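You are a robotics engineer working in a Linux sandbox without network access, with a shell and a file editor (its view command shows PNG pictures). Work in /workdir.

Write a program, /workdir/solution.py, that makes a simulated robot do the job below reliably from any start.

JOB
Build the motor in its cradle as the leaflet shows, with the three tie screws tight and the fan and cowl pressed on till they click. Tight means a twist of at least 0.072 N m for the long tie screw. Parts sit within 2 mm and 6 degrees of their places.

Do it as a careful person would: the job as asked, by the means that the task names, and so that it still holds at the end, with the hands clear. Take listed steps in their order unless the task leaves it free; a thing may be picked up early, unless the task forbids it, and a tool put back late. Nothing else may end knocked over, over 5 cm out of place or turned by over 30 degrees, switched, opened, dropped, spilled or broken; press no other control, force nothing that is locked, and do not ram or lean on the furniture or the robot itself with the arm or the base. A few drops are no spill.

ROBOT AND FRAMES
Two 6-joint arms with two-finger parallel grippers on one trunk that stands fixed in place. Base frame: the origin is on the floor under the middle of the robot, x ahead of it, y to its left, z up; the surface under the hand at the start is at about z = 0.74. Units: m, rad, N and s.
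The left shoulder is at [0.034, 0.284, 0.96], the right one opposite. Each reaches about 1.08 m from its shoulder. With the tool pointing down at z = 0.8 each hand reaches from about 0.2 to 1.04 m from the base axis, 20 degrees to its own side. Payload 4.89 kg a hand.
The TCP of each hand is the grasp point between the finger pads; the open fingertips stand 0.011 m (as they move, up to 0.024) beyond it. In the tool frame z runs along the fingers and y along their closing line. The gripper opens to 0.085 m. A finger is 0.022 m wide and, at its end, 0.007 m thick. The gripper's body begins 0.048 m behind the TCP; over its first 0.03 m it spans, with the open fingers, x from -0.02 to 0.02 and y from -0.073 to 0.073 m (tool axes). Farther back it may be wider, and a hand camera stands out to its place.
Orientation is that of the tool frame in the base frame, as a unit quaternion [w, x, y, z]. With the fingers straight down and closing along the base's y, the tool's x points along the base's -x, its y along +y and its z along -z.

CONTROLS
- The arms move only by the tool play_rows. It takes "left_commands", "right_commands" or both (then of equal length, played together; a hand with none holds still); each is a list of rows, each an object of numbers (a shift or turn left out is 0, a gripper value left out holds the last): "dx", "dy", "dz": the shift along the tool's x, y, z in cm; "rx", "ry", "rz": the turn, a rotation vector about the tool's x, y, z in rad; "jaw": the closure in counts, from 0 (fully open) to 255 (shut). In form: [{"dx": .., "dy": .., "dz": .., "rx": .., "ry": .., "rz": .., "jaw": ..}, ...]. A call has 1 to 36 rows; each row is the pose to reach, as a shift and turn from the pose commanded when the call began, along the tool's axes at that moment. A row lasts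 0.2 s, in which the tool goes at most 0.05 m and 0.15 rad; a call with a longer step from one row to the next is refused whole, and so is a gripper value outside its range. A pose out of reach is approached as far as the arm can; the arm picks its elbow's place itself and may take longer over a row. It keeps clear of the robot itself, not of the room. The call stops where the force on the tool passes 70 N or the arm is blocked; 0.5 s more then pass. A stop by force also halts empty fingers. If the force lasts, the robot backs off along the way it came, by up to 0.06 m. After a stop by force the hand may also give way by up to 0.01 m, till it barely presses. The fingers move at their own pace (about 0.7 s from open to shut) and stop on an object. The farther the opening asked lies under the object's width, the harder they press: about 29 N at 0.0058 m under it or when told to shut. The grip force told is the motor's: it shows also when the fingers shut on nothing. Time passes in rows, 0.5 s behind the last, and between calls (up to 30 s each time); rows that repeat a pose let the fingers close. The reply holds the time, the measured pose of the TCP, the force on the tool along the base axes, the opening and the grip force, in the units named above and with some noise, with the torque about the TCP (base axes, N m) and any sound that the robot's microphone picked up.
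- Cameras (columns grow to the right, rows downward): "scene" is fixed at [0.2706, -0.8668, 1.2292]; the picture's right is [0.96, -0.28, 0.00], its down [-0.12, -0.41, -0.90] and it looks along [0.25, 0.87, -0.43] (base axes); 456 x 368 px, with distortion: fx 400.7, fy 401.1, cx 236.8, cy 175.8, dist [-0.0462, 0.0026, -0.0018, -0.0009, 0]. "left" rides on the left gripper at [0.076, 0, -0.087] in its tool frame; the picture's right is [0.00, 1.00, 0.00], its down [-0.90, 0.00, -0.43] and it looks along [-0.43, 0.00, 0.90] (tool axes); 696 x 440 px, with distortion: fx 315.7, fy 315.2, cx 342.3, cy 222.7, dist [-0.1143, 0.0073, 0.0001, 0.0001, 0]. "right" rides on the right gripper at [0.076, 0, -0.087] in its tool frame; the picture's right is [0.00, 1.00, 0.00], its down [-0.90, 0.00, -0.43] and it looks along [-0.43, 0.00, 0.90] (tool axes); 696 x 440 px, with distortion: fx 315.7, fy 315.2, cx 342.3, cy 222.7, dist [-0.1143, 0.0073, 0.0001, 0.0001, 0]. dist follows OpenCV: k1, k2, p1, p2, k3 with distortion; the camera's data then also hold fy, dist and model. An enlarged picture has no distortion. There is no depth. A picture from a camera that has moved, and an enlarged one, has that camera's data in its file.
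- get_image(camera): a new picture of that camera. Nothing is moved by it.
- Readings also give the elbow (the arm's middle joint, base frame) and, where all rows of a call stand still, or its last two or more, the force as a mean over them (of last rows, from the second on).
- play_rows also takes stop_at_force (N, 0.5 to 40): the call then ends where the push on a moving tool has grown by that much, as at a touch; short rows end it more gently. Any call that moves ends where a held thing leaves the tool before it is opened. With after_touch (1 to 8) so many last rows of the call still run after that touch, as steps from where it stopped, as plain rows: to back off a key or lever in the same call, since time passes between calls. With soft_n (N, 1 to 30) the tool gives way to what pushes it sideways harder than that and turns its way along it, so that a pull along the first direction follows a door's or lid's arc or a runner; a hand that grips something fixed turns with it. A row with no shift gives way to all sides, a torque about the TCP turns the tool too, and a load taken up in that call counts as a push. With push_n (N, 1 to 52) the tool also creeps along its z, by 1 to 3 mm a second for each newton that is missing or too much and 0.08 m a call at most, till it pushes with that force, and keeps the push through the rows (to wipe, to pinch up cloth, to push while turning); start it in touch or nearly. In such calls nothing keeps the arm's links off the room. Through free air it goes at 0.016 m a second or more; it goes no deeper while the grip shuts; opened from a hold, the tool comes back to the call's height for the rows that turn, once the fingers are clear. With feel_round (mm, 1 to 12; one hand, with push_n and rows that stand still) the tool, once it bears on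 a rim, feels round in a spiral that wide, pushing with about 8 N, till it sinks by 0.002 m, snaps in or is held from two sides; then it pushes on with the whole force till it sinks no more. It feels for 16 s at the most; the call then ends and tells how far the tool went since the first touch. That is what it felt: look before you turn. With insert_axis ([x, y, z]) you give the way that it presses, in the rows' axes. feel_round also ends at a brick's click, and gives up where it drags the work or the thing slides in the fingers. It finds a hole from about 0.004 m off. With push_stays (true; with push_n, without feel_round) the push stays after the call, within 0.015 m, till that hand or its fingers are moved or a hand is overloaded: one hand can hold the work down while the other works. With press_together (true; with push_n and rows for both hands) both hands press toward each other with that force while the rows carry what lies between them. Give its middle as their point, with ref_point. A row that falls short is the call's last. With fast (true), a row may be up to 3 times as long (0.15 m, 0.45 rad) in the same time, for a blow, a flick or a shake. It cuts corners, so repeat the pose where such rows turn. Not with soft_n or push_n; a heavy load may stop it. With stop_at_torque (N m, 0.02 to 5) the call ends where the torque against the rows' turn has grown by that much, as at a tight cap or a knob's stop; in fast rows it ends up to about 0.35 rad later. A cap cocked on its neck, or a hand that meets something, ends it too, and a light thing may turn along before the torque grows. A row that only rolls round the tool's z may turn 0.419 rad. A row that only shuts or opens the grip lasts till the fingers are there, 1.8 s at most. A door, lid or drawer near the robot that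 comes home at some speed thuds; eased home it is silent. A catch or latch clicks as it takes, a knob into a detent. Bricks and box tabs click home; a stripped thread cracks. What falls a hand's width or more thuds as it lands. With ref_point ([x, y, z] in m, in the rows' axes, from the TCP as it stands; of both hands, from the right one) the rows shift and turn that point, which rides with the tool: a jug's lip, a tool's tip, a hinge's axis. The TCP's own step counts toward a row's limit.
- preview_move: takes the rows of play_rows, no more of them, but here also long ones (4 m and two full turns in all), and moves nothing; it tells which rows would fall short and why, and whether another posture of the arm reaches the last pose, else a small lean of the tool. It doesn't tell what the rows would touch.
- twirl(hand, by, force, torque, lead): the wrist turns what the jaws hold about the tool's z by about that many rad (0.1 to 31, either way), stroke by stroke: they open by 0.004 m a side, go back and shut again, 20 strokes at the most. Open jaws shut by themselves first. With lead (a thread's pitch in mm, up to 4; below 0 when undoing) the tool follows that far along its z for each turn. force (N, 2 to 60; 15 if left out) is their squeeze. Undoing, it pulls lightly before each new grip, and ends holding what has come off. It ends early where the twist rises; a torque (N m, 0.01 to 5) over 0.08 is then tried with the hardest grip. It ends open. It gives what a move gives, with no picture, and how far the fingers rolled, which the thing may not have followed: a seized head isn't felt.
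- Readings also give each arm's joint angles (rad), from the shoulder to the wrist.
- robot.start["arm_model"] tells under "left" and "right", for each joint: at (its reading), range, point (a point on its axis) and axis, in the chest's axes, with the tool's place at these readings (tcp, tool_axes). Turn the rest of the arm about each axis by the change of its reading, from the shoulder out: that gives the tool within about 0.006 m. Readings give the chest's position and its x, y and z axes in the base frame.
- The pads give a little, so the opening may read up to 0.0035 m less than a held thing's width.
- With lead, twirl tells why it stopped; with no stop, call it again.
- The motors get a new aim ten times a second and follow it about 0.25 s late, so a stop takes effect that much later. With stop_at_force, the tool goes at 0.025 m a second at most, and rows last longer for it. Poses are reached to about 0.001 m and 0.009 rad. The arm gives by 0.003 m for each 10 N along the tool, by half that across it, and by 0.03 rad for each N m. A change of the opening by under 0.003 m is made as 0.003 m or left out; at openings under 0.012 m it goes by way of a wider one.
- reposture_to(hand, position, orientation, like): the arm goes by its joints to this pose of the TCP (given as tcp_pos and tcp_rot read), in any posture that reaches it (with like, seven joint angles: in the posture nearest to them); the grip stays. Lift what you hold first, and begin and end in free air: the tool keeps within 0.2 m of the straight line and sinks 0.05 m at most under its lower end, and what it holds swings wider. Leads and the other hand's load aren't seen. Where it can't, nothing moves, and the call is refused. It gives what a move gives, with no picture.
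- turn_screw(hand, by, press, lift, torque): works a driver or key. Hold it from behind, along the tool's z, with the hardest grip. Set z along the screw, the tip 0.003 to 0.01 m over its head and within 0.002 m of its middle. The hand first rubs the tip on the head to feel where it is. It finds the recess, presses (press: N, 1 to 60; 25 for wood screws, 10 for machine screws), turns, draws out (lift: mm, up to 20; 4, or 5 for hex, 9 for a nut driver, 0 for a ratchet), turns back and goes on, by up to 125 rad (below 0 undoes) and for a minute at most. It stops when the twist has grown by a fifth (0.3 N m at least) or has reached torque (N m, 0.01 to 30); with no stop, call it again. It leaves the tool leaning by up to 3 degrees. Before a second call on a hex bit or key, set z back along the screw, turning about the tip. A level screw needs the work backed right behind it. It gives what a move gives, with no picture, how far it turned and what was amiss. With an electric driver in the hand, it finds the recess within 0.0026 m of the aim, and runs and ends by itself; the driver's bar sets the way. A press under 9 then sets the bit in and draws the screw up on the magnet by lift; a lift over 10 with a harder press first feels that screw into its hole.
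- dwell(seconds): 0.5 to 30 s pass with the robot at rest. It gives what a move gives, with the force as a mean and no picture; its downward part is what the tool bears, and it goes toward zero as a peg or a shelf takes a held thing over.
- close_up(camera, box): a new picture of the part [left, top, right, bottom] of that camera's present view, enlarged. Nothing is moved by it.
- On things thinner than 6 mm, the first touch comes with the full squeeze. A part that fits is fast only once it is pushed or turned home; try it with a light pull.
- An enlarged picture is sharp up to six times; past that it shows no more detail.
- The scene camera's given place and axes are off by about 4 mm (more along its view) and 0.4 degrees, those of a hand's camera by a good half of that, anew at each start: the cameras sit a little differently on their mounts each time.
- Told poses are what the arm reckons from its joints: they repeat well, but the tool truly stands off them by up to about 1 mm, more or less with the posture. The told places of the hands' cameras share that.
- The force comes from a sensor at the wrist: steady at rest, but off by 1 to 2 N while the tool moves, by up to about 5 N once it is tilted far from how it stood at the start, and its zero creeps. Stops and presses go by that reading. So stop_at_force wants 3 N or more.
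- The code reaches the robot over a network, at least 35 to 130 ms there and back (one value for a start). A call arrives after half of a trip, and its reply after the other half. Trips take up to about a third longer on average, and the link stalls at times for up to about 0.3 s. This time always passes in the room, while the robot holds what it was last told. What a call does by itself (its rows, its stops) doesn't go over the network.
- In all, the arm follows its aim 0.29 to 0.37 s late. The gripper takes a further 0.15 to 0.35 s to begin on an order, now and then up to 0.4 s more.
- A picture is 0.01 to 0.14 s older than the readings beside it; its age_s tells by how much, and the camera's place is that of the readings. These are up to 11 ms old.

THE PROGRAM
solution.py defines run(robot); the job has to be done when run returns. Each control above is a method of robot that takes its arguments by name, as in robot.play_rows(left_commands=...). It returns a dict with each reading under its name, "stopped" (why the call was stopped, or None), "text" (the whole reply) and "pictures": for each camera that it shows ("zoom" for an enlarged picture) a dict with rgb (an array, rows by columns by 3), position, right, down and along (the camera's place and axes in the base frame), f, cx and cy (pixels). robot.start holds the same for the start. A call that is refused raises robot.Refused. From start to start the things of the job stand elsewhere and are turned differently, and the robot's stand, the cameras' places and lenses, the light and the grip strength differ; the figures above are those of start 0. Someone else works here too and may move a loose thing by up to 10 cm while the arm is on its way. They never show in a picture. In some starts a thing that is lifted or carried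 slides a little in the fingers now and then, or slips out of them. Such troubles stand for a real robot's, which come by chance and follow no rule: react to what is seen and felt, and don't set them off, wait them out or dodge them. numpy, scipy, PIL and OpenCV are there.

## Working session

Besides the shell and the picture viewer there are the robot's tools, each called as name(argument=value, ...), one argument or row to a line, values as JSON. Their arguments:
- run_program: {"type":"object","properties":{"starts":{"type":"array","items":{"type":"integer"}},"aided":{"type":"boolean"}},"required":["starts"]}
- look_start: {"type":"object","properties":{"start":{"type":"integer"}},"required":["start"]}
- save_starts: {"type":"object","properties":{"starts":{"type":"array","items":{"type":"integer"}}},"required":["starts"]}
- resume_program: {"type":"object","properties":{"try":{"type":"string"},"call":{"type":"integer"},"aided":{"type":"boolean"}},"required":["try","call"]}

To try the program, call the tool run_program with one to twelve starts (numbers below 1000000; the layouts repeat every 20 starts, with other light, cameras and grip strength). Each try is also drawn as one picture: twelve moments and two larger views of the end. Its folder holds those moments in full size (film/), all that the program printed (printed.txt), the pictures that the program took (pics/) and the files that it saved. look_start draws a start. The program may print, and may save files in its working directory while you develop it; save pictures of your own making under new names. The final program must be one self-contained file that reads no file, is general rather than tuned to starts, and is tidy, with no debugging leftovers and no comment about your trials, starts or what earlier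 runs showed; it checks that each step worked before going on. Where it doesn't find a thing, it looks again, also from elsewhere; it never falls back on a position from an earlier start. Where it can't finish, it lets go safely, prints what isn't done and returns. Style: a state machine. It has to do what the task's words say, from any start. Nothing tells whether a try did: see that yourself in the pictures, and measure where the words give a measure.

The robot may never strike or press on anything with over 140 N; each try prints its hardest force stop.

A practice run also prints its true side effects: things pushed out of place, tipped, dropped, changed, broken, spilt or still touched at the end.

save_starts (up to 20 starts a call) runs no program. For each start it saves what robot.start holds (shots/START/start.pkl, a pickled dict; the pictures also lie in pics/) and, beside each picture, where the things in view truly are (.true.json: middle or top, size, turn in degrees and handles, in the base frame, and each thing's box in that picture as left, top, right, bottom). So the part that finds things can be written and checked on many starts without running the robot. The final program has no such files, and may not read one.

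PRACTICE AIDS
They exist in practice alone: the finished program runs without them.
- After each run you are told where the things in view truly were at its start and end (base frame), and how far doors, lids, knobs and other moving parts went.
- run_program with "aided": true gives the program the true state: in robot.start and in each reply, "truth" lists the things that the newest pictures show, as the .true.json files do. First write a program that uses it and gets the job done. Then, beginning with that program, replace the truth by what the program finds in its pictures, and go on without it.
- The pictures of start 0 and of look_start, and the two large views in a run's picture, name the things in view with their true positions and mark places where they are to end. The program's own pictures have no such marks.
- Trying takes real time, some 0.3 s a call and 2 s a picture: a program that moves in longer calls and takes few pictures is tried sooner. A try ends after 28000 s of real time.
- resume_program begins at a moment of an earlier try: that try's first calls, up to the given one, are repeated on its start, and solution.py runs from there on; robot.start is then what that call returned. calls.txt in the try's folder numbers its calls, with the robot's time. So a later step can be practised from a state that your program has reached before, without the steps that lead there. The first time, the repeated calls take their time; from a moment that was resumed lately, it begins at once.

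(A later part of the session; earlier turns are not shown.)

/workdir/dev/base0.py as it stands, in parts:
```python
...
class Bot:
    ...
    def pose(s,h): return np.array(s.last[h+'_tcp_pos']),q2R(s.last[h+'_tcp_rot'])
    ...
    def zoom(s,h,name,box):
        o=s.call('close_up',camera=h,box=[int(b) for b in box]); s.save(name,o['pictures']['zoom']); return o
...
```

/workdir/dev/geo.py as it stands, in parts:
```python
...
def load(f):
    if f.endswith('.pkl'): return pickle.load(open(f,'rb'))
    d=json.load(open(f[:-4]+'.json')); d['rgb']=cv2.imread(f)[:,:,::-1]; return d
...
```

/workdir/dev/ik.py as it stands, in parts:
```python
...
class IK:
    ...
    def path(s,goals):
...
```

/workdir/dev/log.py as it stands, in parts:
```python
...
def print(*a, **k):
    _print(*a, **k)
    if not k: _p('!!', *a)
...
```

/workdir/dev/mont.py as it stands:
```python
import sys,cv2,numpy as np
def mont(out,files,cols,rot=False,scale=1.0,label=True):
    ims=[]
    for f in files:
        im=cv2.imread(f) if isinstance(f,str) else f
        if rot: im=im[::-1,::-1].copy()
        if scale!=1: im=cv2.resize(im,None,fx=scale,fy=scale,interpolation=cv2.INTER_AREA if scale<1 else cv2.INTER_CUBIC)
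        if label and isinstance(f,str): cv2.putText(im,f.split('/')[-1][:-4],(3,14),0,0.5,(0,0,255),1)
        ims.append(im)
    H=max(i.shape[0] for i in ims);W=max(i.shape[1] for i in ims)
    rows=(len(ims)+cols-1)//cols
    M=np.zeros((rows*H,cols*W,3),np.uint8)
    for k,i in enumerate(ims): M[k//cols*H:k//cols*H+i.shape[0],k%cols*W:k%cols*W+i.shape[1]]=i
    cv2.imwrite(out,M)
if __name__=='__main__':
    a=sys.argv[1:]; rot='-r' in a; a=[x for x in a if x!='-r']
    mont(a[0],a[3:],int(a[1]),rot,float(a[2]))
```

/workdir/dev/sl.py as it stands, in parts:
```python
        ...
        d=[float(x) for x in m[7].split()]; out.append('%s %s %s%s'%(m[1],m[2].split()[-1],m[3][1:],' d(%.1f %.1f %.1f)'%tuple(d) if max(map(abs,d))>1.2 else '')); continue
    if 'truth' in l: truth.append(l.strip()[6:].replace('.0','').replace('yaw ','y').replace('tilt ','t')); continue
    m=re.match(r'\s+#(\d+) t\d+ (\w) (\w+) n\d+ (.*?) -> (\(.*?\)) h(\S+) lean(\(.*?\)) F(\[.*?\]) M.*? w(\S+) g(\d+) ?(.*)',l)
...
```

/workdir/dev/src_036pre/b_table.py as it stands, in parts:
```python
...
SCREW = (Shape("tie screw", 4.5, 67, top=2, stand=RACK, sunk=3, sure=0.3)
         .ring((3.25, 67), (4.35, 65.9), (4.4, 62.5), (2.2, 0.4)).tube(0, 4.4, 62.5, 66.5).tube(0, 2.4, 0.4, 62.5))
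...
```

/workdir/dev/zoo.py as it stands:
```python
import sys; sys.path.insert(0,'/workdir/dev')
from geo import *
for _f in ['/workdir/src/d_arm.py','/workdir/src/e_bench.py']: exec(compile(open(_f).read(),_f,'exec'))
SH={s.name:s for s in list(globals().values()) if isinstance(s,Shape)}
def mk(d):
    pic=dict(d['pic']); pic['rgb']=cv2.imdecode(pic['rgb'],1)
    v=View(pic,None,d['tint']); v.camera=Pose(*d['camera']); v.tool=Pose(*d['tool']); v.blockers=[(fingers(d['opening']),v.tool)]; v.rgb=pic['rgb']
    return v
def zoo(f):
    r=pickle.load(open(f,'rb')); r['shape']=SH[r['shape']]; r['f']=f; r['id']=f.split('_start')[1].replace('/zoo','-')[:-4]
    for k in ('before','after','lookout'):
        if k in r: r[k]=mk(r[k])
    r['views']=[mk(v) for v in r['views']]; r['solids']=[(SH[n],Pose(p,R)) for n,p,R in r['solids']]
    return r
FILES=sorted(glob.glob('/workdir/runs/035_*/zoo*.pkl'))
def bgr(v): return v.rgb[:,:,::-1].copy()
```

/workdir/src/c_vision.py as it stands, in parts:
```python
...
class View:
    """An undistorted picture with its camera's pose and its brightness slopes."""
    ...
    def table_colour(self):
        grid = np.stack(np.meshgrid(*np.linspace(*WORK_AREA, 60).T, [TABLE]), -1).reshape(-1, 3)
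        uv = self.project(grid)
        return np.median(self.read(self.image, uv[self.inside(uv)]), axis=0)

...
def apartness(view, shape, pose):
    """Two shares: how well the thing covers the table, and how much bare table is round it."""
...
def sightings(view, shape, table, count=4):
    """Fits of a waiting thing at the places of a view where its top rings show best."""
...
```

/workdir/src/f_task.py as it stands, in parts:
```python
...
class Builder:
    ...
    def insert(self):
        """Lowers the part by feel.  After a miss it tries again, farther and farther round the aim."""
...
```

```bash
cd /workdir && sed -i "s/    if 'truth' in l: truth.append/    if l.strip().startswith('truth'): truth.append/" dev/sl.py && python3 dev/sl.py 036_start5 'choose flange' | head -c 7000
```

```text
[choose flange 40] [sight 41] m001 cradle .82 [locate 44] m002 flange .73 d(1.0 3.9 -0.3) m003 flange .72 [grip 48] [carry 52] #53 (386.8 128.5 74.0) w23.6 the held thing left the tool;  T:flange (363 167 12) y-95 t0 !! the flange has slipped out of the fingers; trying again [search 53]
[choose flange 57] [sight 58] m004 cradle .83 [locate 61] m005 flange .74 m006 flange .73 [grip 65] [carry 69] m007 flange .70 m008 flange .70 [insert 71] #73 (454.1 25.2 68.1) w32.7 STOP T:flange (455 25 43) y-90 t0 [check 75] m009 flange .73
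[choose bearing 78] [sight 79] m010 flange .77 [locate 82] m011 bearing .83 d(1.6 4.1 -0.0) m012 bearing .76 [grip 86] [carry 90] !! INJECT bearing 0.8 !! the bearing has slipped out of the fingers; trying again [search 92]
[choose bearing 96] [sight 97] m013 flange .77 [locate 100] m014 bearing .76 m015 bearing .78 [grip 104] [carry 108] m016 bearing .76 m017 bearing .76 [insert 110] #112 (453.9 25.4 76.1) w25.8 STOP T:bearing (455 25 54) y164 t1 [press 114] #118 (454.2 25.1 78.5) w12.9 STOP [check 119] m018 bearing .80
[choose stator 122] [sight 123] m019 flange .76 [locate 126] m020 stator .65 d(-0.3 3.7 -0.0) m021 stator .62 [grip 130] [carry 134] m022 stator .63 m023 stator .63 [insert 136] #138 (454.2 25.2 97.9) w58.1 STOP T:stator (455 25 74) y-120 t0 [check 140] m024 stator .64
[choose rotor 143] [sight 144] m025 stator .58 [locate 147] m026 rotor .58 d(-1.1 2.4 0.2) m027 rotor .60 [grip 151] [carry 155] !! INJECT rotor 0.75 #156 (458.5 61.9 249.1) w25.1 heard: thud T:rotor (522 63 30) y159 t80 !! the rotor has slipped out of the fingers; trying again [search 157] change m028 [970, 681, 163] exam m029 0.70 at (656.1 81.9 12.1) tilt 91 truth off [ 0 -2 -4] t90 y-3
[choose rotor 173] [sight 174] m030 stator .56 [locate 179] astray left 0 y87 l1 at (656.1 81.9 12.1) tilt 91 truth off [ 0 -2 -4] t90 y-3 [grip 181] #183 (656.3 90.3 46.1) w44.8 STOP !! the rotor is in the fingers' way; trying again [search 184] change m031 [118] #195 (705.3 -186.6 237.4) w84.7 left hand out of reach, approached as far as the arm can: row 10 (row 10: joint 3 at its end (1 is at the shoulder); short by 0.035 m and 0.0 rad) #209 (704.8 -188.1 236.3) w84.7 left hand out of reach, approached as far as the arm can: row 2 (row 2: joint 3 at its end (1 is at the shoulder); short by 0.026 m and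 0.122 rad) exam m032 0.47 at (772.5 -295.9 15.5) tilt 88 truth off [ 117 -380    0] t90 y-3
[choose rotor 210] [sight 211] m033 stator .58 [locate 215] astray right 0 y-131 l-2 at (772.5 -295.9 15.5) tilt 88 truth off [ 117 -380    0] t90 y-3 [grip 217] !! the rotor didn't come between the fingers; trying again [search 225] change m034 [] change m035 [] change m036 [] change m037 [] change m038 [] change m039 [47] #265 (642.3 -236.0 261.3) w84.7 left hand out of reach, approached as far as the arm can: row 16 (row 16: joint 3 at its end (1 is at the shoulder); short by 0.012 m and 0.0 rad) #279 (643.4 -237.7 259.3) w84.7 left hand out of reach, approached as far as the arm can: row 2 (row 2: joint 3 at its end (1 is at the shoulder); short by 0.023 m and 0.122 rad) exam m040 0.42 at (710.5 -599.4 15.2) tilt 90 truth off [  54 -683   -1] t90 y-3
[choose rotor 280] [sight 281] m041 stator .57 [locate 285] astray right 0 y-163 l-0 at (710.5 -599.4 15.2) tilt 90 truth off [  54 -683   -1] t90 y-3 [grip 287] !! the rotor didn't come between the fingers; trying again [search 292] change m042 [] change m043 [91] exam m044 0.15 at (663.1 38.9 16.0) tilt 85 truth off [  7 -45   0] t90 y-3 change m045 [48] #322 (629.2 -256.1 243.5) w84.7 left hand out of reach, approached as far as the arm can: row 19 (row 19: joint 3 at its end (1 is at the shoulder); short by 0.031 m and 0.0 rad) #336 (629.7 -257.1 241.8) w84.7 left hand out of reach, approached as far as the arm can: row 2 (row 2: joint 3 at its end (1 is at the shoulder); short by 0.022 m and 0.122 rad) exam m046 0.43 at (704.7 -598.6 15.8) tilt 85 truth off [  49 -683    0] t90 y-3 change m047 [] change m048 [] change m049 [] change m050 [] change m051 [] change m052 [] change m053 []
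[choose rotor 381] [sight 382] m054 stator .57 [locate 386] astray right 0 y-160 l-5 at (704.7 -598.6 15.8) tilt 85 truth off [  49 -683    0] t90 y-3 [grip 388] !! the rotor didn't come between the fingers; trying again [search 393] change m055 [] change m056 [] change m057 [49] #415 (629.8 -254.5 244.4) w84.7 left hand out of reach, approached as far as the arm can: row 19 (row 19: joint 3 at its end (1 is at the shoulder); short by 0.032 m and 0.0 rad) #429 (630.1 -255.9 242.6) w84.7 left hand out of reach, approached as far as the arm can: row 2 (row 2: joint 3 at its end (1 is at the shoulder); short by 0.022 m and 0.122 rad) exam m058 0.43 at (704.1 -598.7 15.5) tilt 88 truth off [  48 -683    0] t90 y-3 change m059 [] change m060 [] change m061 [48] #452 (642.1 -236.8 260.4) w84.7 left hand out of reach, approached as far as the arm can: row 16 (row 16: joint 3 at its end (1 is at the shoulder); short by 0.012 m and 0.0 rad) #466 (642.0 -238.9 258.9) w84.7 left hand out of reach, approached as far as the arm can: row 2 (row 2: joint 3 at its end (1 is at the shoulder); short by 0.023 m and 0.122 rad) exam m062 0.43 at (708.3 -599.3 15.0) tilt 92 truth off [  52 -683   -1] t90 y-3 change m063 [59] #478 (651.7 -240.8 232.3) w84.7 left hand out of reach, approached as far as the arm can: row 22 (row 22: joint 3 at its end (1 is at the shoulder); short by 0.034 m and 0.0 rad) #492 (651.8 -242.7 231.4) w84.7 left hand out of reach, approached as far as the arm can: row 2 (row 2: joint 3 at its end (1 is at the shoulder); short by 0.022 m and 0.122 rad) exam m064 0.39 at (665.6 -599.3 14.9) tilt 93 truth off [  10 -683   -1] t90 y-3
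[choose rotor 493] [sight 494] m065 stator .58 [locate 498] astray right 0 y-164 l3 at (665.6 -599.3 14.9) tilt 93 truth off [  10 -683   -1] t90 y-3 [grip 500] !! the rotor didn't come between the fingers; trying again [search 505] change m066 [] change m067 [99, 92] exam m068 0.16 at (653.1 82.9 15.1) tilt 99 truth off [-3 -1 -1] t90 y-3 exam m069 0.13 at (405.9 29.9 21.7) tilt 86 truth off [-250  -54    6] t90 y-3 change m070 [46] #542 (629.5 -255.6 244.1) w84.7 left hand out of reach, approached as far as the arm can: row 19 (row 19: joint 3 at its end (1 is at the shoulder); short by 0.031 m and 0.0 rad) #556 (629.9 -257.4 242.5) w84.7 left hand out of reach, approached as far as the arm can: row 2 (row 2: joint 3 at its end (1 is at the shoulder); short by 0.022 m and 0.122 rad) exam m071 0.43 at (705.4 -598.4 15.8) tilt 86 truth off [  49 -682    0] t90 y-3 change m072 [] change m073 [] change m074 [47] #579 (642.4 -236.5 260.9) w84.7 left hand out of reach, approached as far as the arm can: row 16 (row 16: joint 3 at its end (1 is at the shoulder); short by 0.012 m and 0.0 rad) #593 (643.1 -237.6 259.0) w84.7 left hand out of reach, approached as far as the arm can: row 2 (row 2: joint 3 at its end (1 is at the shou
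```

```bash
cd /workdir && python3 dev/sl.py 036_start1003 'choose flange' | head -c 6000
```

```text
[choose flange 39] [sight 40] m001 cradle .80 [locate 43] m002 flange .72 d(-2.5 1.2 -0.5) m003 flange .67 [grip 47] [carry 51] !! INJECT flange 0.7 !! the flange has slipped out of the fingers; trying again [search 53] change m004 [5276, 83, 146] exam m005 0.65 at (404.4 89.0 26.6) tilt 24 truth off [ 1 -1  0] t24 y-102
[choose flange 66] [sight 67] m006 cradle .81 [locate 70] astray left top y0 l0 at (404.4 89.0 26.6) tilt 24 truth off [ 1 -1  0] t24 y-102 [grip 72] [carry 76] m007 flange .47 m008 flange .66 d(-0.2 -0.4 2.1) [insert 78] #82 (455.9 24.6 67.5) w32.7 STOP T:flange (455 25 43) y-90 t0 [check 84] m009 flange .71
[choose bearing 87] [sight 89] m010 flange .76 [locate 92] m011 bearing .90 d(-1.7 2.3 -0.2) m012 bearing .75 [grip 96] [set_down 100] #103 (345.8 340.5 27.2) w25.7 STOP T:bearing (339 341 4) y-126 t1
[choose bearing 106] [sight 107] m013 flange .76 [locate 110] m014 bearing .66 m015 bearing .78 [grip 114] [carry 118] m016 bearing .71 d(-0.5 0.0 -1.2) m017 bearing .73 d(-0.0 0.0 -1.8) [insert 120] #122 (456.5 24.3 77.3) w25.7 STOP T:bearing (455 25 53) y-129 t1 [press 124] #128 (455.5 23.7 79.6) w12.7 STOP [check 129] m018 bearing .73
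[choose stator 132] [sight 133] m019 flange .74 [locate 136] m020 stator .66 d(-2.0 1.4 0.1) m021 stator .64 [grip 140] [carry 144] m022 stator .24 d(-2.8 -0.7 -0.6) m023 stator .65 d(0.1 0.3 -12.3) [insert 146] #148 (456.4 25.0 111.1) w58.1 STOP T:stator (455 25 74) y-59 t0 [check 150] m024 stator .65
[choose rotor 153] [sight 154] m025 stator .63 [locate 157] m026 rotor .58 d(0.1 1.8 0.1) m027 rotor .58 [grip 161] [carry 165] !! INJECT rotor 0.95 !! the rotor has slipped out of the fingers; trying again [search 167] change m028 [1965, 660, 279] exam m029 0.14 at (456.8 21.8 95.4) tilt 10 truth off [  4   6 -22] t20 y-93 exam m030 0.22 at (501.8 20.4 24.1) tilt 81 truth off [ 49   4 -93] t20 y-93 exam m031 0.07 at (506.7 335.8 20.5) tilt 105 truth off [ 54 320 -96] t20 y-93 #196 (778.9 -127.6 179.8) w85.3 left hand out of reach, approached as far as the arm can: row 19 (row 19: joint 3 at its end (1 is at the shoulder); short by 0.014 m and 0.017 rad) T:leaflet (814 51 133) y-88 t0 #210 (779.5 -128.9 178.8) w85.3 left hand out of reach, approached as far as the arm can: row 2 (row 2: joint 3 at its end (1 is at the shoulder); short by 0.032 m and 0.017 rad) exam m032 0.33 at (1000.3 -508.2 16.0) tilt 91 truth off [ 547 -524 -101] t20 y-93
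[choose rotor 211] [sight 215] m033 stator .56 [locate 219] #220 (900.0 -527.4 168.7) w45.1 stops so far: 1, the hardest at 70 N | the force on the tool passed i #221 (909.0 -522.2 169.3) w45.1 stops so far: 2, the hardest at 76 N | the force on the tool passed i astray right 0 y-151 l-19 at (1000.3 -508.2 16.0) tilt 91 truth off [ 547 -524 -101] t20 y-93 [grip 221] #222 (913.8 -526.3 171.8) w45.1 stops so far: 3, the hardest at 96 N | the force on the tool passed i #223 (909.3 -520.9 165.2) w45.1 stops so far: 3, the hardest at 96 N | STOP #224 (916.5 -522.0 164.9) w45.1 stops so far: 4, the hardest at 96 N | the force on the tool passed i !! the rotor is in the fingers' way; trying again [search 224] #225 (913.9 -521.4 225.0) w45.1 stops so far: 4, the hardest at 96 N #226 (904.6 -522.7 221.8) w85.3 stops so far: 5, the hardest at 96 N | the force on the tool passed i change m034 [] #230 (387.6 -591.3 396.5) w80.5 stops so far: 5, the hardest at 96 N #231 (475.8 24.6 211.2) w85.3 stops so far: 5, the hardest at 96 N change m035 [315, 178, 148] #243 (848.3 -16.6 189.6) w85.6 left hand out of reach, approached as far as the arm can: row 13 (row 13: joint 3 at its end (1 is at the shoulder); short by 0.028 m and 0.0 rad) | stops so far: 5, the hardest at 96 N T:leaflet (855 49 133) y-90 t1 #246 (842.2 26.9 180.2) w84.5 stops so far: 6, the hardest at 96 N | the force on the tool passed i T:leaflet (874 49 143) y-90 t9 exam m036 0.35 at (773.2 -3.7 16.7) tilt 85 truth off [ 320  -20 -100] t20 y-93 #251 (807.5 -103.8 179.9) w85.3 left hand out of reach, approached as far as the arm can: row 6 (row 6: joint 3 at its end (1 is at the shoulder); short by 0.031 m and 0.035 rad) | stops so far: 6, the hardest at 96 N T:leaflet (854 47 133) y-90 t0 #265 (802.4 -113.9 179.2) w85.3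 left hand out of reach, approached as far as the arm can: row 2 (row 2: joint 3 at its end (1 is at the shoulder); short by 0.024 m and 0.017 rad) | stops so far: 6, the hardest at 96 N exam m037 0.38 at (659.5 -598.3 15.8) tilt 97 truth off [ 207 -614 -101] t20 y-93
[choose rotor 266] [sight 267] #268 (475.2 24.6 210.4) w85.3 stops so far: 6, the hardest at 96 N m038 stator .57 #271 (378.2 579.6 379.1) w85.3 stops so far: 6, the hardest at 96 N [locate 271] #272 (660.0 -607.7 105.9) w44.3 stops so far: 6, the hardest at 96 N #273 (663.4 -608.4 73.8) w44.3 stops so far: 6, the hardest at 96 N astray right 0 y-6 l7 at (659.5 -598.3 15.8) tilt 97 truth off [ 207 -614 -101] t20 y-93 [grip 273] #274 (663.3 -608.4 73.9) w44.3 stops so far: 6, the hardest at 96 N #275 (666.6 -609.7 35.7) w44.3 stops so far: 6, the hardest at 96 N #276 (662.6 -608.5 74.1) w44.3 stops so far: 6, the hardest at 96 N !! the rotor is in the fingers' way; trying again [search 276] #277 (665.3 -608.1 134.0) w44.3 stops so far: 6, the hardest at 96 N #278 (673.6 -602.7 293.8) w84.5 stops so far: 6, the hardest at 96 N change m039 [] #282 (388.0 -590.8 396.0) w84.5 stops so far: 6, the hardest at 96 N #283 (474.6 24.5 210.2) w85.3 stops so far: 6, the hardest at 96 N change m040 [74, 57] #292 (439.6 41.8 221.4) w85.3 stops so far: 6, the hardest at 96 N #295 (415.3 101.9 193.4) w85.3 stops so far: 6, the hardest at 96 N exam m041 0.14 at (459.0 -21.8 21.9) tilt 91 truth off [  6 -38 -95] t20 y-93 #298 (410.4 16.1 401.4) w85.3 stops so far: 6, the hardest at 96 N #301 (491.2 160.0 356.4) w85.3 stops so far: 6, the hardest at 96 N exam m042 0.13 at (455.8 -25.0 21.7) tilt 93 truth off [  3 -41 -95] t20 y-93 #303 (359.3 239.7 379.7) w85.3 stops so far: 6, the hardest
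```

```bash
cd /workdir && ls runs/036_start5/film; python3 - <<'E'
import sys; sys.path.insert(0,'dev')
from mont import mont
import glob
R='runs/036_start5/'
mont('v/a.jpg',[R+'m028_change.jpg',R+'m031_change.jpg',glob.glob(R+'film/*')[-1], 'runs/036_start1003/m028_change.jpg'],2)
mont('v/b.jpg',[R+'m029_examine_rotor.jpg','runs/036_start1003/m029_examine_rotor.jpg'],1)
E
```

```text
00_0s.png
01_44s.png
02_84s.png
03_127s.png
04_180s.png
05_254s.png
06_395s.png
07_549s.png
08_715s.png
09_842s.png
10_984s.png
11_1105s.png
```

View /workdir/v/a.jpg

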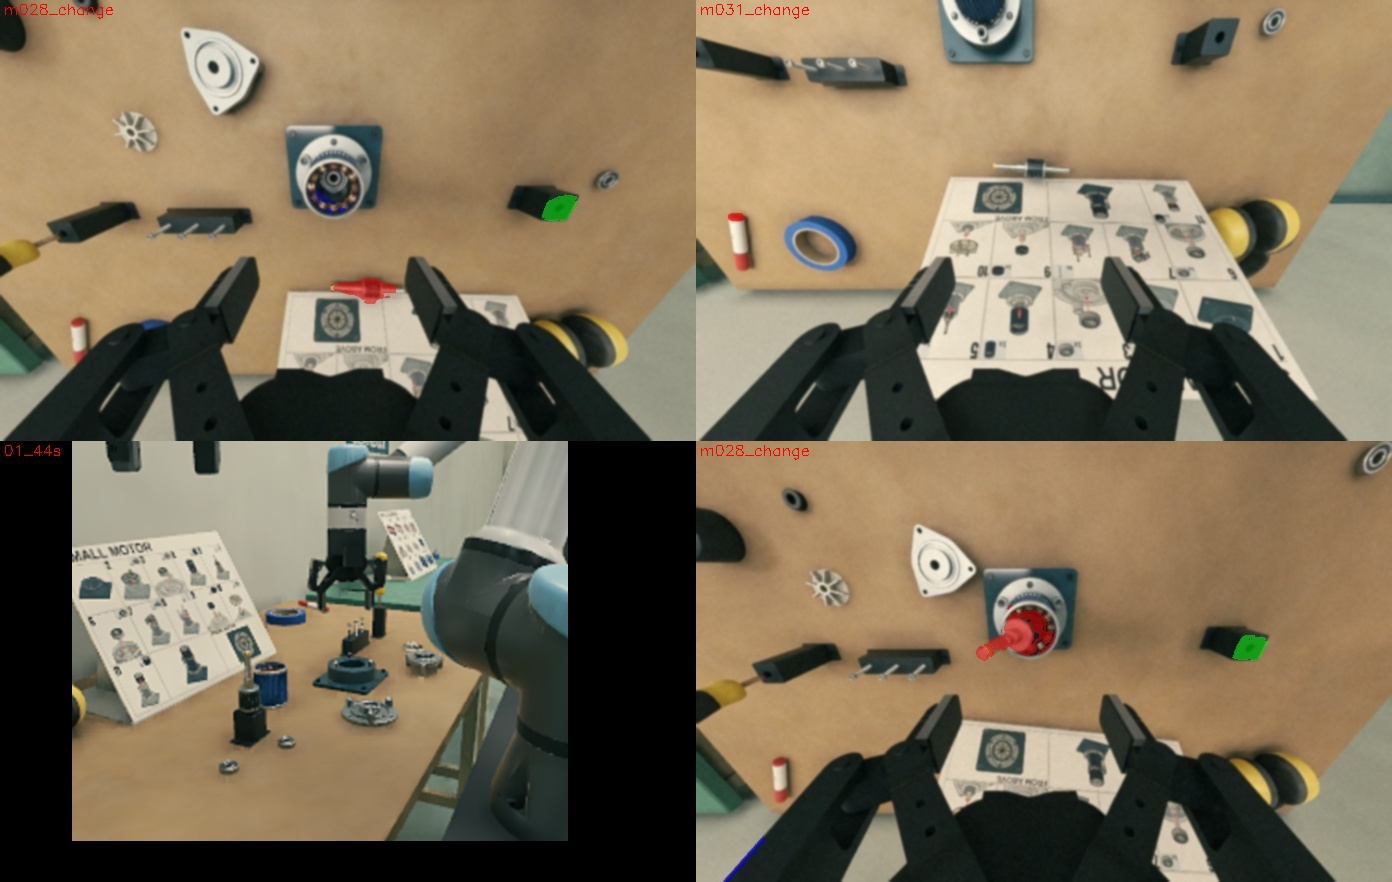

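View /workdir/v/b.jpg

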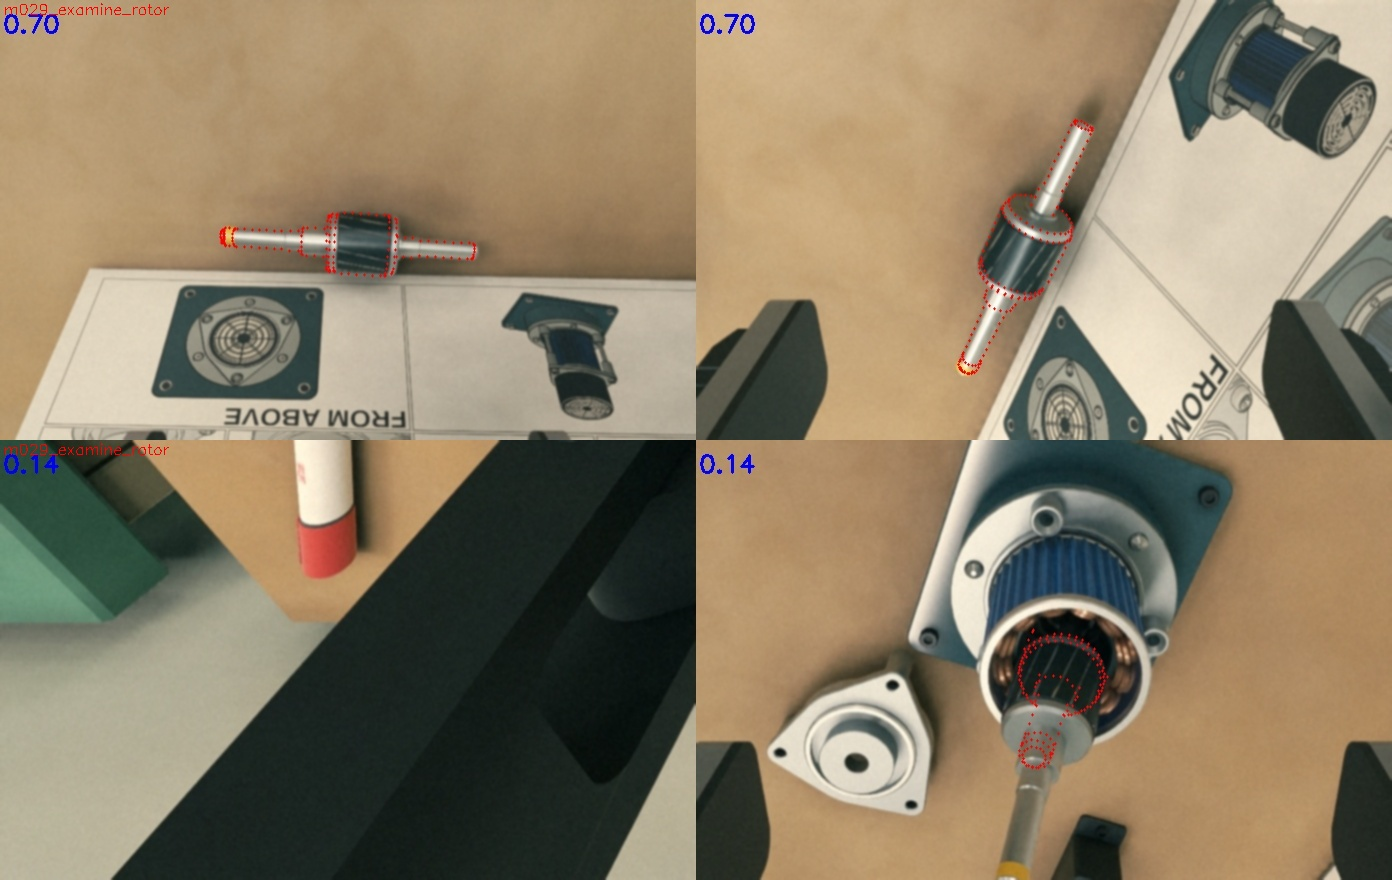

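```bash
cd /workdir && python3 dev/sl.py 036_start1001 'choose rotor' | head -c 4500; echo; echo; python3 dev/sl.py 036_start1002 'choose bearing' | head -c 7000
```

```text
[choose rotor 107] [sight 108] m019 stator .60 [locate 111] m020 rotor .60 d(-1.6 0.3 0.2) m021 rotor .63 [grip 115] [carry 119] !! INJECT rotor 0.5 !! the rotor has slipped out of the fingers; trying again [search 121] change m022 [3241, 628, 413] exam m023 0.83 at (328.5 193.1 15.9) tilt 90 truth off [-1 -2  0] t90 y149
[choose rotor 139] [sight 140] m024 stator .57 d(-1.2 1.6 0.1) [locate 145] astray left 0 y59 l0 at (328.5 193.1 15.9) tilt 90 truth off [-1 -2  0] t90 y149 [grip 147] [present 152] [offer 154] m025 rotor .64 d(-0.9 -2.1 -0.1) [locate 162] astray right top y-22 l0 at (345.0 138.4 257.3) tilt 0 truth off [ 0 -1  0] t0 y79 [grip 164] [carry 171] m026 rotor .59 m027 rotor .59 d(0.3 -0.5 1.6) [insert 173] [check 182] m028 rotor .60
[choose bearing 185] [sight 187] m029 rotor .52 [locate 191] m030 bearing .92 d(-3.1 0.8 -0.1) m031 bearing .77 [grip 195] [set_down 199] #202 (346.0 340.4 27.3) w26.0 STOP T:bearing (340 340 4) y-80 t0
[choose bearing 205] [sight 206] m032 rotor .55 [locate 209] m033 bearing .83 m034 bearing .79 [grip 213] [carry 217] m035 bearing .81 m036 bearing .81 [insert 219] #223 (455.8 25.2 131.2) w26.0 STOP [press 225] #229 (456.1 24.5 137.2) w12.8 STOP [check 230] m037 bearing .78
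[choose end shield 233] [sight 234] m038 rotor .55 [locate 238] m039 shield .08 d(13.8 4.6 0.1) !! the end shield isn't where it was; trying again [search 240]
[choose end shield 244] [sight 245] m040 rotor .57 [locate 248] m041 shield .77 m042 shield .77 [grip 252] [carry 256] m043 shield .69 m044 shield .69 [insert 258] #261 (454.4 24.9 140.7) w34.0 STOP [check 263] m045 shield .71
[choose tie screw 266] [sight 267] m046 shield .72 [locate 270] m047 screw .43 d(-0.5 -5.3 0.0) m048 screw .38 [grip 274] [carry 278] !! INJECT tie screw 0.6 !! the tie screw has slipped out of the fingers; trying again [search 280] change m049 [323, 457, 140] exam m050 0.69 at (523.6 -20.6 3.5) tilt 88 truth off [0 0 1] t88 y152
[choose tie screw 297] [give_up 297] !! Stopped: the tie screw lies where no hand can take it. Not done: tie screw, tie screw, tie screw, seal, fan, cowl !! calls 299 t 570.2 todo ['tie screw', 'tie screw', 'tie screw', 'seal', 'fan', 'cowl']



[choose bearing 66] [sight 68] m007 flange .76 [locate 71] m008 bearing .89 d(-0.5 -1.5 0.1) m009 bearing .09 d(3.4 1.1 0.0) !! the bearing isn't where it was; trying again [search 75]
[choose bearing 79] [sight 80] m010 flange .75 [locate 83] m011 bearing .67 d(-1.4 -0.9 -0.0) m012 bearing .68 [grip 87] [carry 91] m013 bearing .73 m014 bearing .73 [insert 93] #98 (454.5 24.8 76.6) w25.5 STOP T:bearing (455 25 55) y-69 t0 [press 100] #104 (454.3 24.5 78.9) w12.7 STOP [check 105] m015 bearing .72
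[choose stator 108] [sight 109] m016 flange .74 [locate 112] m017 stator .64 d(-2.3 0.2 0.2) m018 stator .61 [grip 116] [carry 120] !! INJECT stator 0.85 !! the stator has slipped out of the fingers; trying again [search 122] change m019 [3239] exam m020 0.46 at (454.7 25.5 74.2) tilt 1 truth off [0 1 0] t0 y-87
[choose stator 132] [check 132] m021 stator .59
[choose rotor 135] [sight 136] m022 stator .58 [locate 139] m023 rotor .59 d(-1.6 -0.7 0.2) m024 rotor .55 [grip 143] [carry 147] m025 rotor .55 m026 rotor .56 d(-1.3 -0.3 -1.7) [insert 149] [check 156] m027 rotor .60
[choose bearing 159] [sight 161] m028 rotor .52 [locate 164] m029 bearing .80 m030 bearing .68 [grip 168] [set_down 172] #179 (344.5 320.2 26.4) w26.0 STOP T:bearing (340 321 4) y-116 t0
[choose bearing 182] [sight 183] m031 rotor .51 [locate 186] m032 bearing .64 m033 bearing .72 [grip 190] [carry 194] !! INJECT bearing 0.95 !! the bearing has slipped out of the fingers; trying again [search 196]
[choose bearing 200] [sight 201] m034 rotor .52 [locate 204] m035 bearing .68 m036 bearing .76 [grip 208] [carry 212] m037 bearing .76 m038 bearing .76 [insert 214] #217 (455.4 25.0 130.6) w26.0 STOP [press 219] #223 (456.1 24.6 136.3) w12.7 STOP [check 224] m039 bearing .67
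[choose end shield 227] [sight 228] m040 rotor .53 [locate 232] m041 shield .76 d(1.5 0.1 -0.5) m042 shield .78 [grip 236] [carry 240] m043 shield .73 m044 shield .73 [insert 242] #245 (456.2 25.3 140.1) w34.0 STOP [check 247] m045 shield .74
[choose tie screw 250] [sight 251] m046 shield .71 [locate 254] m047 screw .45 m048 screw .40 [grip 258] [carry 262] [insert 263] [press 267] #271 (493.5 25.1 144.6) w0.0 STOP [check 272]
[choose tie screw 274] [sight 275] m049 shield .71 [locate 278] m050 screw .39 m051 screw .39 [grip 282] [carry 286] !! INJECT tie screw 0.8 !! the tie screw has slipped out of the fingers; trying again [search 288] change m052 [513, 288, 266] exam m053 0.71 at (400.8 97.5 5.7) tilt 84 truth off [-1  1  3] t88 y148
[choose tie screw 303] [sight 308] m054 shield .68 [locate 313] astray right 0 y71 l6 at (400.8 97.5 5.7) tilt 84 truth off [-1  1  3] t88 y148 [grip 315] #318 (403.7 104.1 29.2) w0.0 the held thing left the tool;  T:screw (403 97 3) y156 t88 !! the tie screw didn't come between the fingers; trying again [search 320] change m055 [207, 69] exam m056 0.59 at (402.5 95.3 3.4) tilt 88 truth off [-1 -2  0] t88 y156
[choose tie screw 336] [sight 337] m057 shield .72 [locate 342] astray left 0 y81 l10 at (402.5 95.3 3.4) tilt 88 truth off [-1 -2  0] t88 y156 [grip 344] #348 (405.3 102.4 36.7) w0.0 the held thing left the tool;  !! the tie screw has slipped out of the fingers; trying again [search 348] change m058 [190] exam m059 0.63 at (400.1 97.0 5.8) tilt 84 truth off [-1  0  3] t88 y160
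[choose tie screw 362] [sight 367] m060 shield .67 [locate 372] astray right 0 y84 l6 at (400.1 97.0 5.8) tilt 84 truth off [-1  0  3] t88 y160 [grip 374] #376 (401.9 104.1 24.6) w19.2 STOP !! the tie screw didn't come between the fingers; trying again [search 380] change m061 [311] exam m062 0.69 at (398.8 97.8 5.5) tilt 84 truth off [0 0 3] t88 y162 change m063 [] change m064 []
[choose tie screw 414] [sight 415] m065 shield .73 [locate 419] m066 screw .41 d(2.6 -2.5 0.0) m067 screw .36 [grip 423] [carry 427] [insert 428] [press 435] #440 (436.9 58.4 144.7) w0.0 STOP [check 441]
[choose tie screw 443] [sight 444] m068 shield .68 [locate 448] m069 screw .22 d(1.3 3.9 -0.0) !! the tie screw isn't where it was; trying again [search 450] change m070 [] change m071 [39, 107, 27] #469 (514.8 -318.1 288.7) w84.8 left hand out of reach, approached as far as the arm can: row 13 (row 13: joint 3 at its end (1 is at the shoulder); short by 0.03 m and 0.0 rad) exam m072 0.05 at (529.0 -290.6 1.0) tilt 88 truth off [  36 -316  -87] t0 y-19 #480 (564.0 -301.9 254.1) w84.8 left hand out of reach, approached as far as the arm can: row 7 (row 7: joint 3 at its end (1 is at the shoulder); short by 0.012 m and 0.14 rad) exam m073 0.14 at (533.1 -376.1 3.5) tilt 88 truth off [  40 -401  -85] t0 y-19 exam m074 0.37 at (231.2 -157.4 0.5) tilt 88 truth off [-168 -255   -3] t88 y162
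[choose tie screw 492] [give_up 492] !! Stopped: the tie screw lies where no hand can take it. Not done: tie screw, seal, fan, cowl !! calls 494 t 968.1 todo ['tie screw', 'seal', 'fan', 'cowl']
```

```bash
cd /workdir && export OMP_NUM_THREADS=1; cat > /tmp/a.py <<'E'
import sys; sys.path.insert(0,'/workdir/dev')
from zoo import *
ims=[]
for f in sorted(glob.glob('/workdir/runs/036_start0/pics/*zoom.png')):
    d=load(f); v=View(d); 
    if d['position'][1]>0.1: continue
    v.tint=v.table_colour() if v.f<600 else tint; tint=v.tint
    out=[]
    for fit in sightings(v,SCREW,.74,6):
        c,a=apartness(v,SCREW,fit.pose); out.append('(%d %d) %.2f c%.2f w%.2f'%(*fit.pose.p[:2]*1000,fit.score,c,fit.score*c*c*.85))
    print(f[-12:-9],int(v.f),np.round(d['position'],2),' | '.join(o for o in out if float(o.split()[2])>.3))
    if v.f>600: ims.append(f)
mont('/workdir/v/a.jpg',ims[:9],3,scale=0.66)
E
python3 /tmp/a.py
```

```text
010 403 [ 0.28 -0.24  1.21] (368 -175) 0.64 c0.58 w0.19 | (348 -48) 0.59 c0.76 w0.29 | (347 56) 0.41 c0.68 w0.16 | (474 -56) 0.56 c0.24 w0.03 | (522 -303) 0.50 c0.82 w0.29 | (328 32) 0.38 c0.18 w0.01
011 208 [ 0.28 -0.24  1.21] (347 -48) 0.81 c0.77 w0.41 | (347 55) 0.67 c0.68 w0.26 | (357 -357) 0.86 c0.84 w0.52 | (369 -176) 0.77 c0.63 w0.26 | (464 -24) 0.67 c0.88 w0.44 | (410 6) 0.57 c0.97 w0.46
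012 370 [ 0.28 -0.24  1.21] (368 -176) 0.66 c0.59 w0.20 | (347 -48) 0.62 c0.76 w0.30 | (474 -56) 0.50 c0.24 w0.02 | (313 54) 0.37 c0.24 w0.02 | (348 56) 0.45 c0.68 w0.17
014 1874 [ 0.28 -0.24  1.21] (526 -167) 0.59 c0.74 w0.27 | (526 -205) 0.58 c0.82 w0.33 | (526 -129) 0.61 c0.76 w0.30
016 403 [ 0.37 -0.2   1.23] (379 -170) 0.75 c0.83 w0.44 | (353 -44) 0.60 c0.83 w0.35 | (703 -131) 0.55 c0.69 w0.22 | (325 61) 0.39 c0.48 w0.08 | (337 38) 0.55 c0.30 w0.04 | (377 85) 0.37 c0.99 w0.30
017 208 [ 0.37 -0.2   1.23] (353 -45) 0.87 c0.83 w0.51 | (379 -171) 0.78 c0.84 w0.47 | (357 61) 0.68 c0.77 w0.34 | (704 -131) 0.84 c0.69 w0.34 | (362 -355) 0.85 c0.81 w0.47 | (322 61) 0.38 c0.44 w0.06
018 1849 [ 0.37 -0.2   1.23] (525 -167) 0.52 c0.68 w0.21 | (525 -129) 0.50 c0.74 w0.23 | (525 -205) 0.48 c0.76 w0.23
032 403 [ 0.32 -0.38  1.19] (373 -194) 0.58 c0.40 w0.08 | (521 -299) 0.43 c0.74 w0.20 | (398 -75) 0.47 c0.07 w0.00 | (478 -75) 0.46 c0.07 w0.00
033 208 [ 0.32 -0.38  1.19] (350 -59) 0.67 c0.52 w0.16 | (359 -366) 0.88 c1.00 w0.75 | (373 -194) 0.67 c0.41 w0.10 | (351 36) 0.60 c0.63 w0.20 | (464 -32) 0.51 c0.78 w0.26 | (479 -76) 0.37 c0.07 w0.00
034 1740 [ 0.32 -0.38  1.19] (526 -204) 0.57 c0.80 w0.31 | (526 -128) 0.61 c0.67 w0.23 | (526 -166) 0.59 c0.67 w0.23
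035 1448 [ 0.32 -0.38  1.19] (679 123) 0.31 c0.77 w0.16
037 403 [ 0.32 -0.08  1.19] (373 -156) 0.63 c0.70 w0.26 | (350 -37) 0.62 c1.00 w0.53 | (333 48) 0.62 c0.34 w0.06 | (319 74) 0.39 c0.53 w0.09 | (478 -36) 0.64 c0.63 w0.21 | (581 141) 0.51 c0.89 w0.34
038 208 [ 0.32 -0.08  1.19] (350 -37) 0.93 c1.00 w0.79 | (352 73) 0.77 c0.97 w0.62 | (466 47) 0.69 c1.00 w0.59 | (373 -156) 0.67 c0.69 w0.27 | (359 -346) 0.70 c0.74 w0.32 | (700 -125) 0.78 c0.63 w0.26
039 379 [ 0.32 -0.08  1.19] (373 -155) 0.65 c0.70 w0.27 | (350 -37) 0.67 c1.00 w0.57 | (319 74) 0.39 c0.53 w0.09 | (465 46) 0.42 c1.00 w0.35 | (581 141) 0.50 c0.89 w0.34 | (366 40) 0.40 c0.27 w0.02
041 1845 [ 0.32 -0.08  1.19] (526 -129) 0.44 c0.82 w0.25 | (526 -206) 0.58 c0.70 w0.24 | (526 -167) 0.56 c0.72 w0.24
042 1803 [ 0.32 -0.08  1.19] (710 46) 0.31 c0.99 w0.26
046 403 [0.32 0.08 1.19] (349 -22) 0.72 c1.00 w0.61 | (350 94) 0.52 c1.00 w0.44 | (332 287) 0.60 c0.14 w0.01 | (398 350) 0.57 c0.07 w0.00 | (372 -131) 0.54 c0.38 w0.07 | (475 77) 0.60 c0.76 w0.29
047 208 [0.32 0.08 1.19] (350 94) 0.92 c1.00 w0.78 | (349 -23) 0.88 c1.00 w0.75 | (398 350) 0.56 c0.07 w0.00 | (332 287) 0.57 c0.15 w0.01 | (464 59) 0.62 c1.00 w0.52 | (371 -132) 0.66 c0.35 w0.07
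048 379 [0.32 0.08 1.19] (349 -22) 0.71 c1.00 w0.61 | (372 -131) 0.56 c0.38 w0.07 | (332 287) 0.63 c0.14 w0.01 | (397 350) 0.58 c0.07 w0.00 | (577 149) 0.52 c0.82 w0.30 | (318 97) 0.34 c0.79 w0.18
050 1513 [0.32 0.08 1.19] 
051 1693 [0.32 0.08 1.19] (524 -201) 0.60 c0.66 w0.22 | (524 -125) 0.57 c0.81 w0.32 | (524 -163) 0.61 c0.67 w0.23
```

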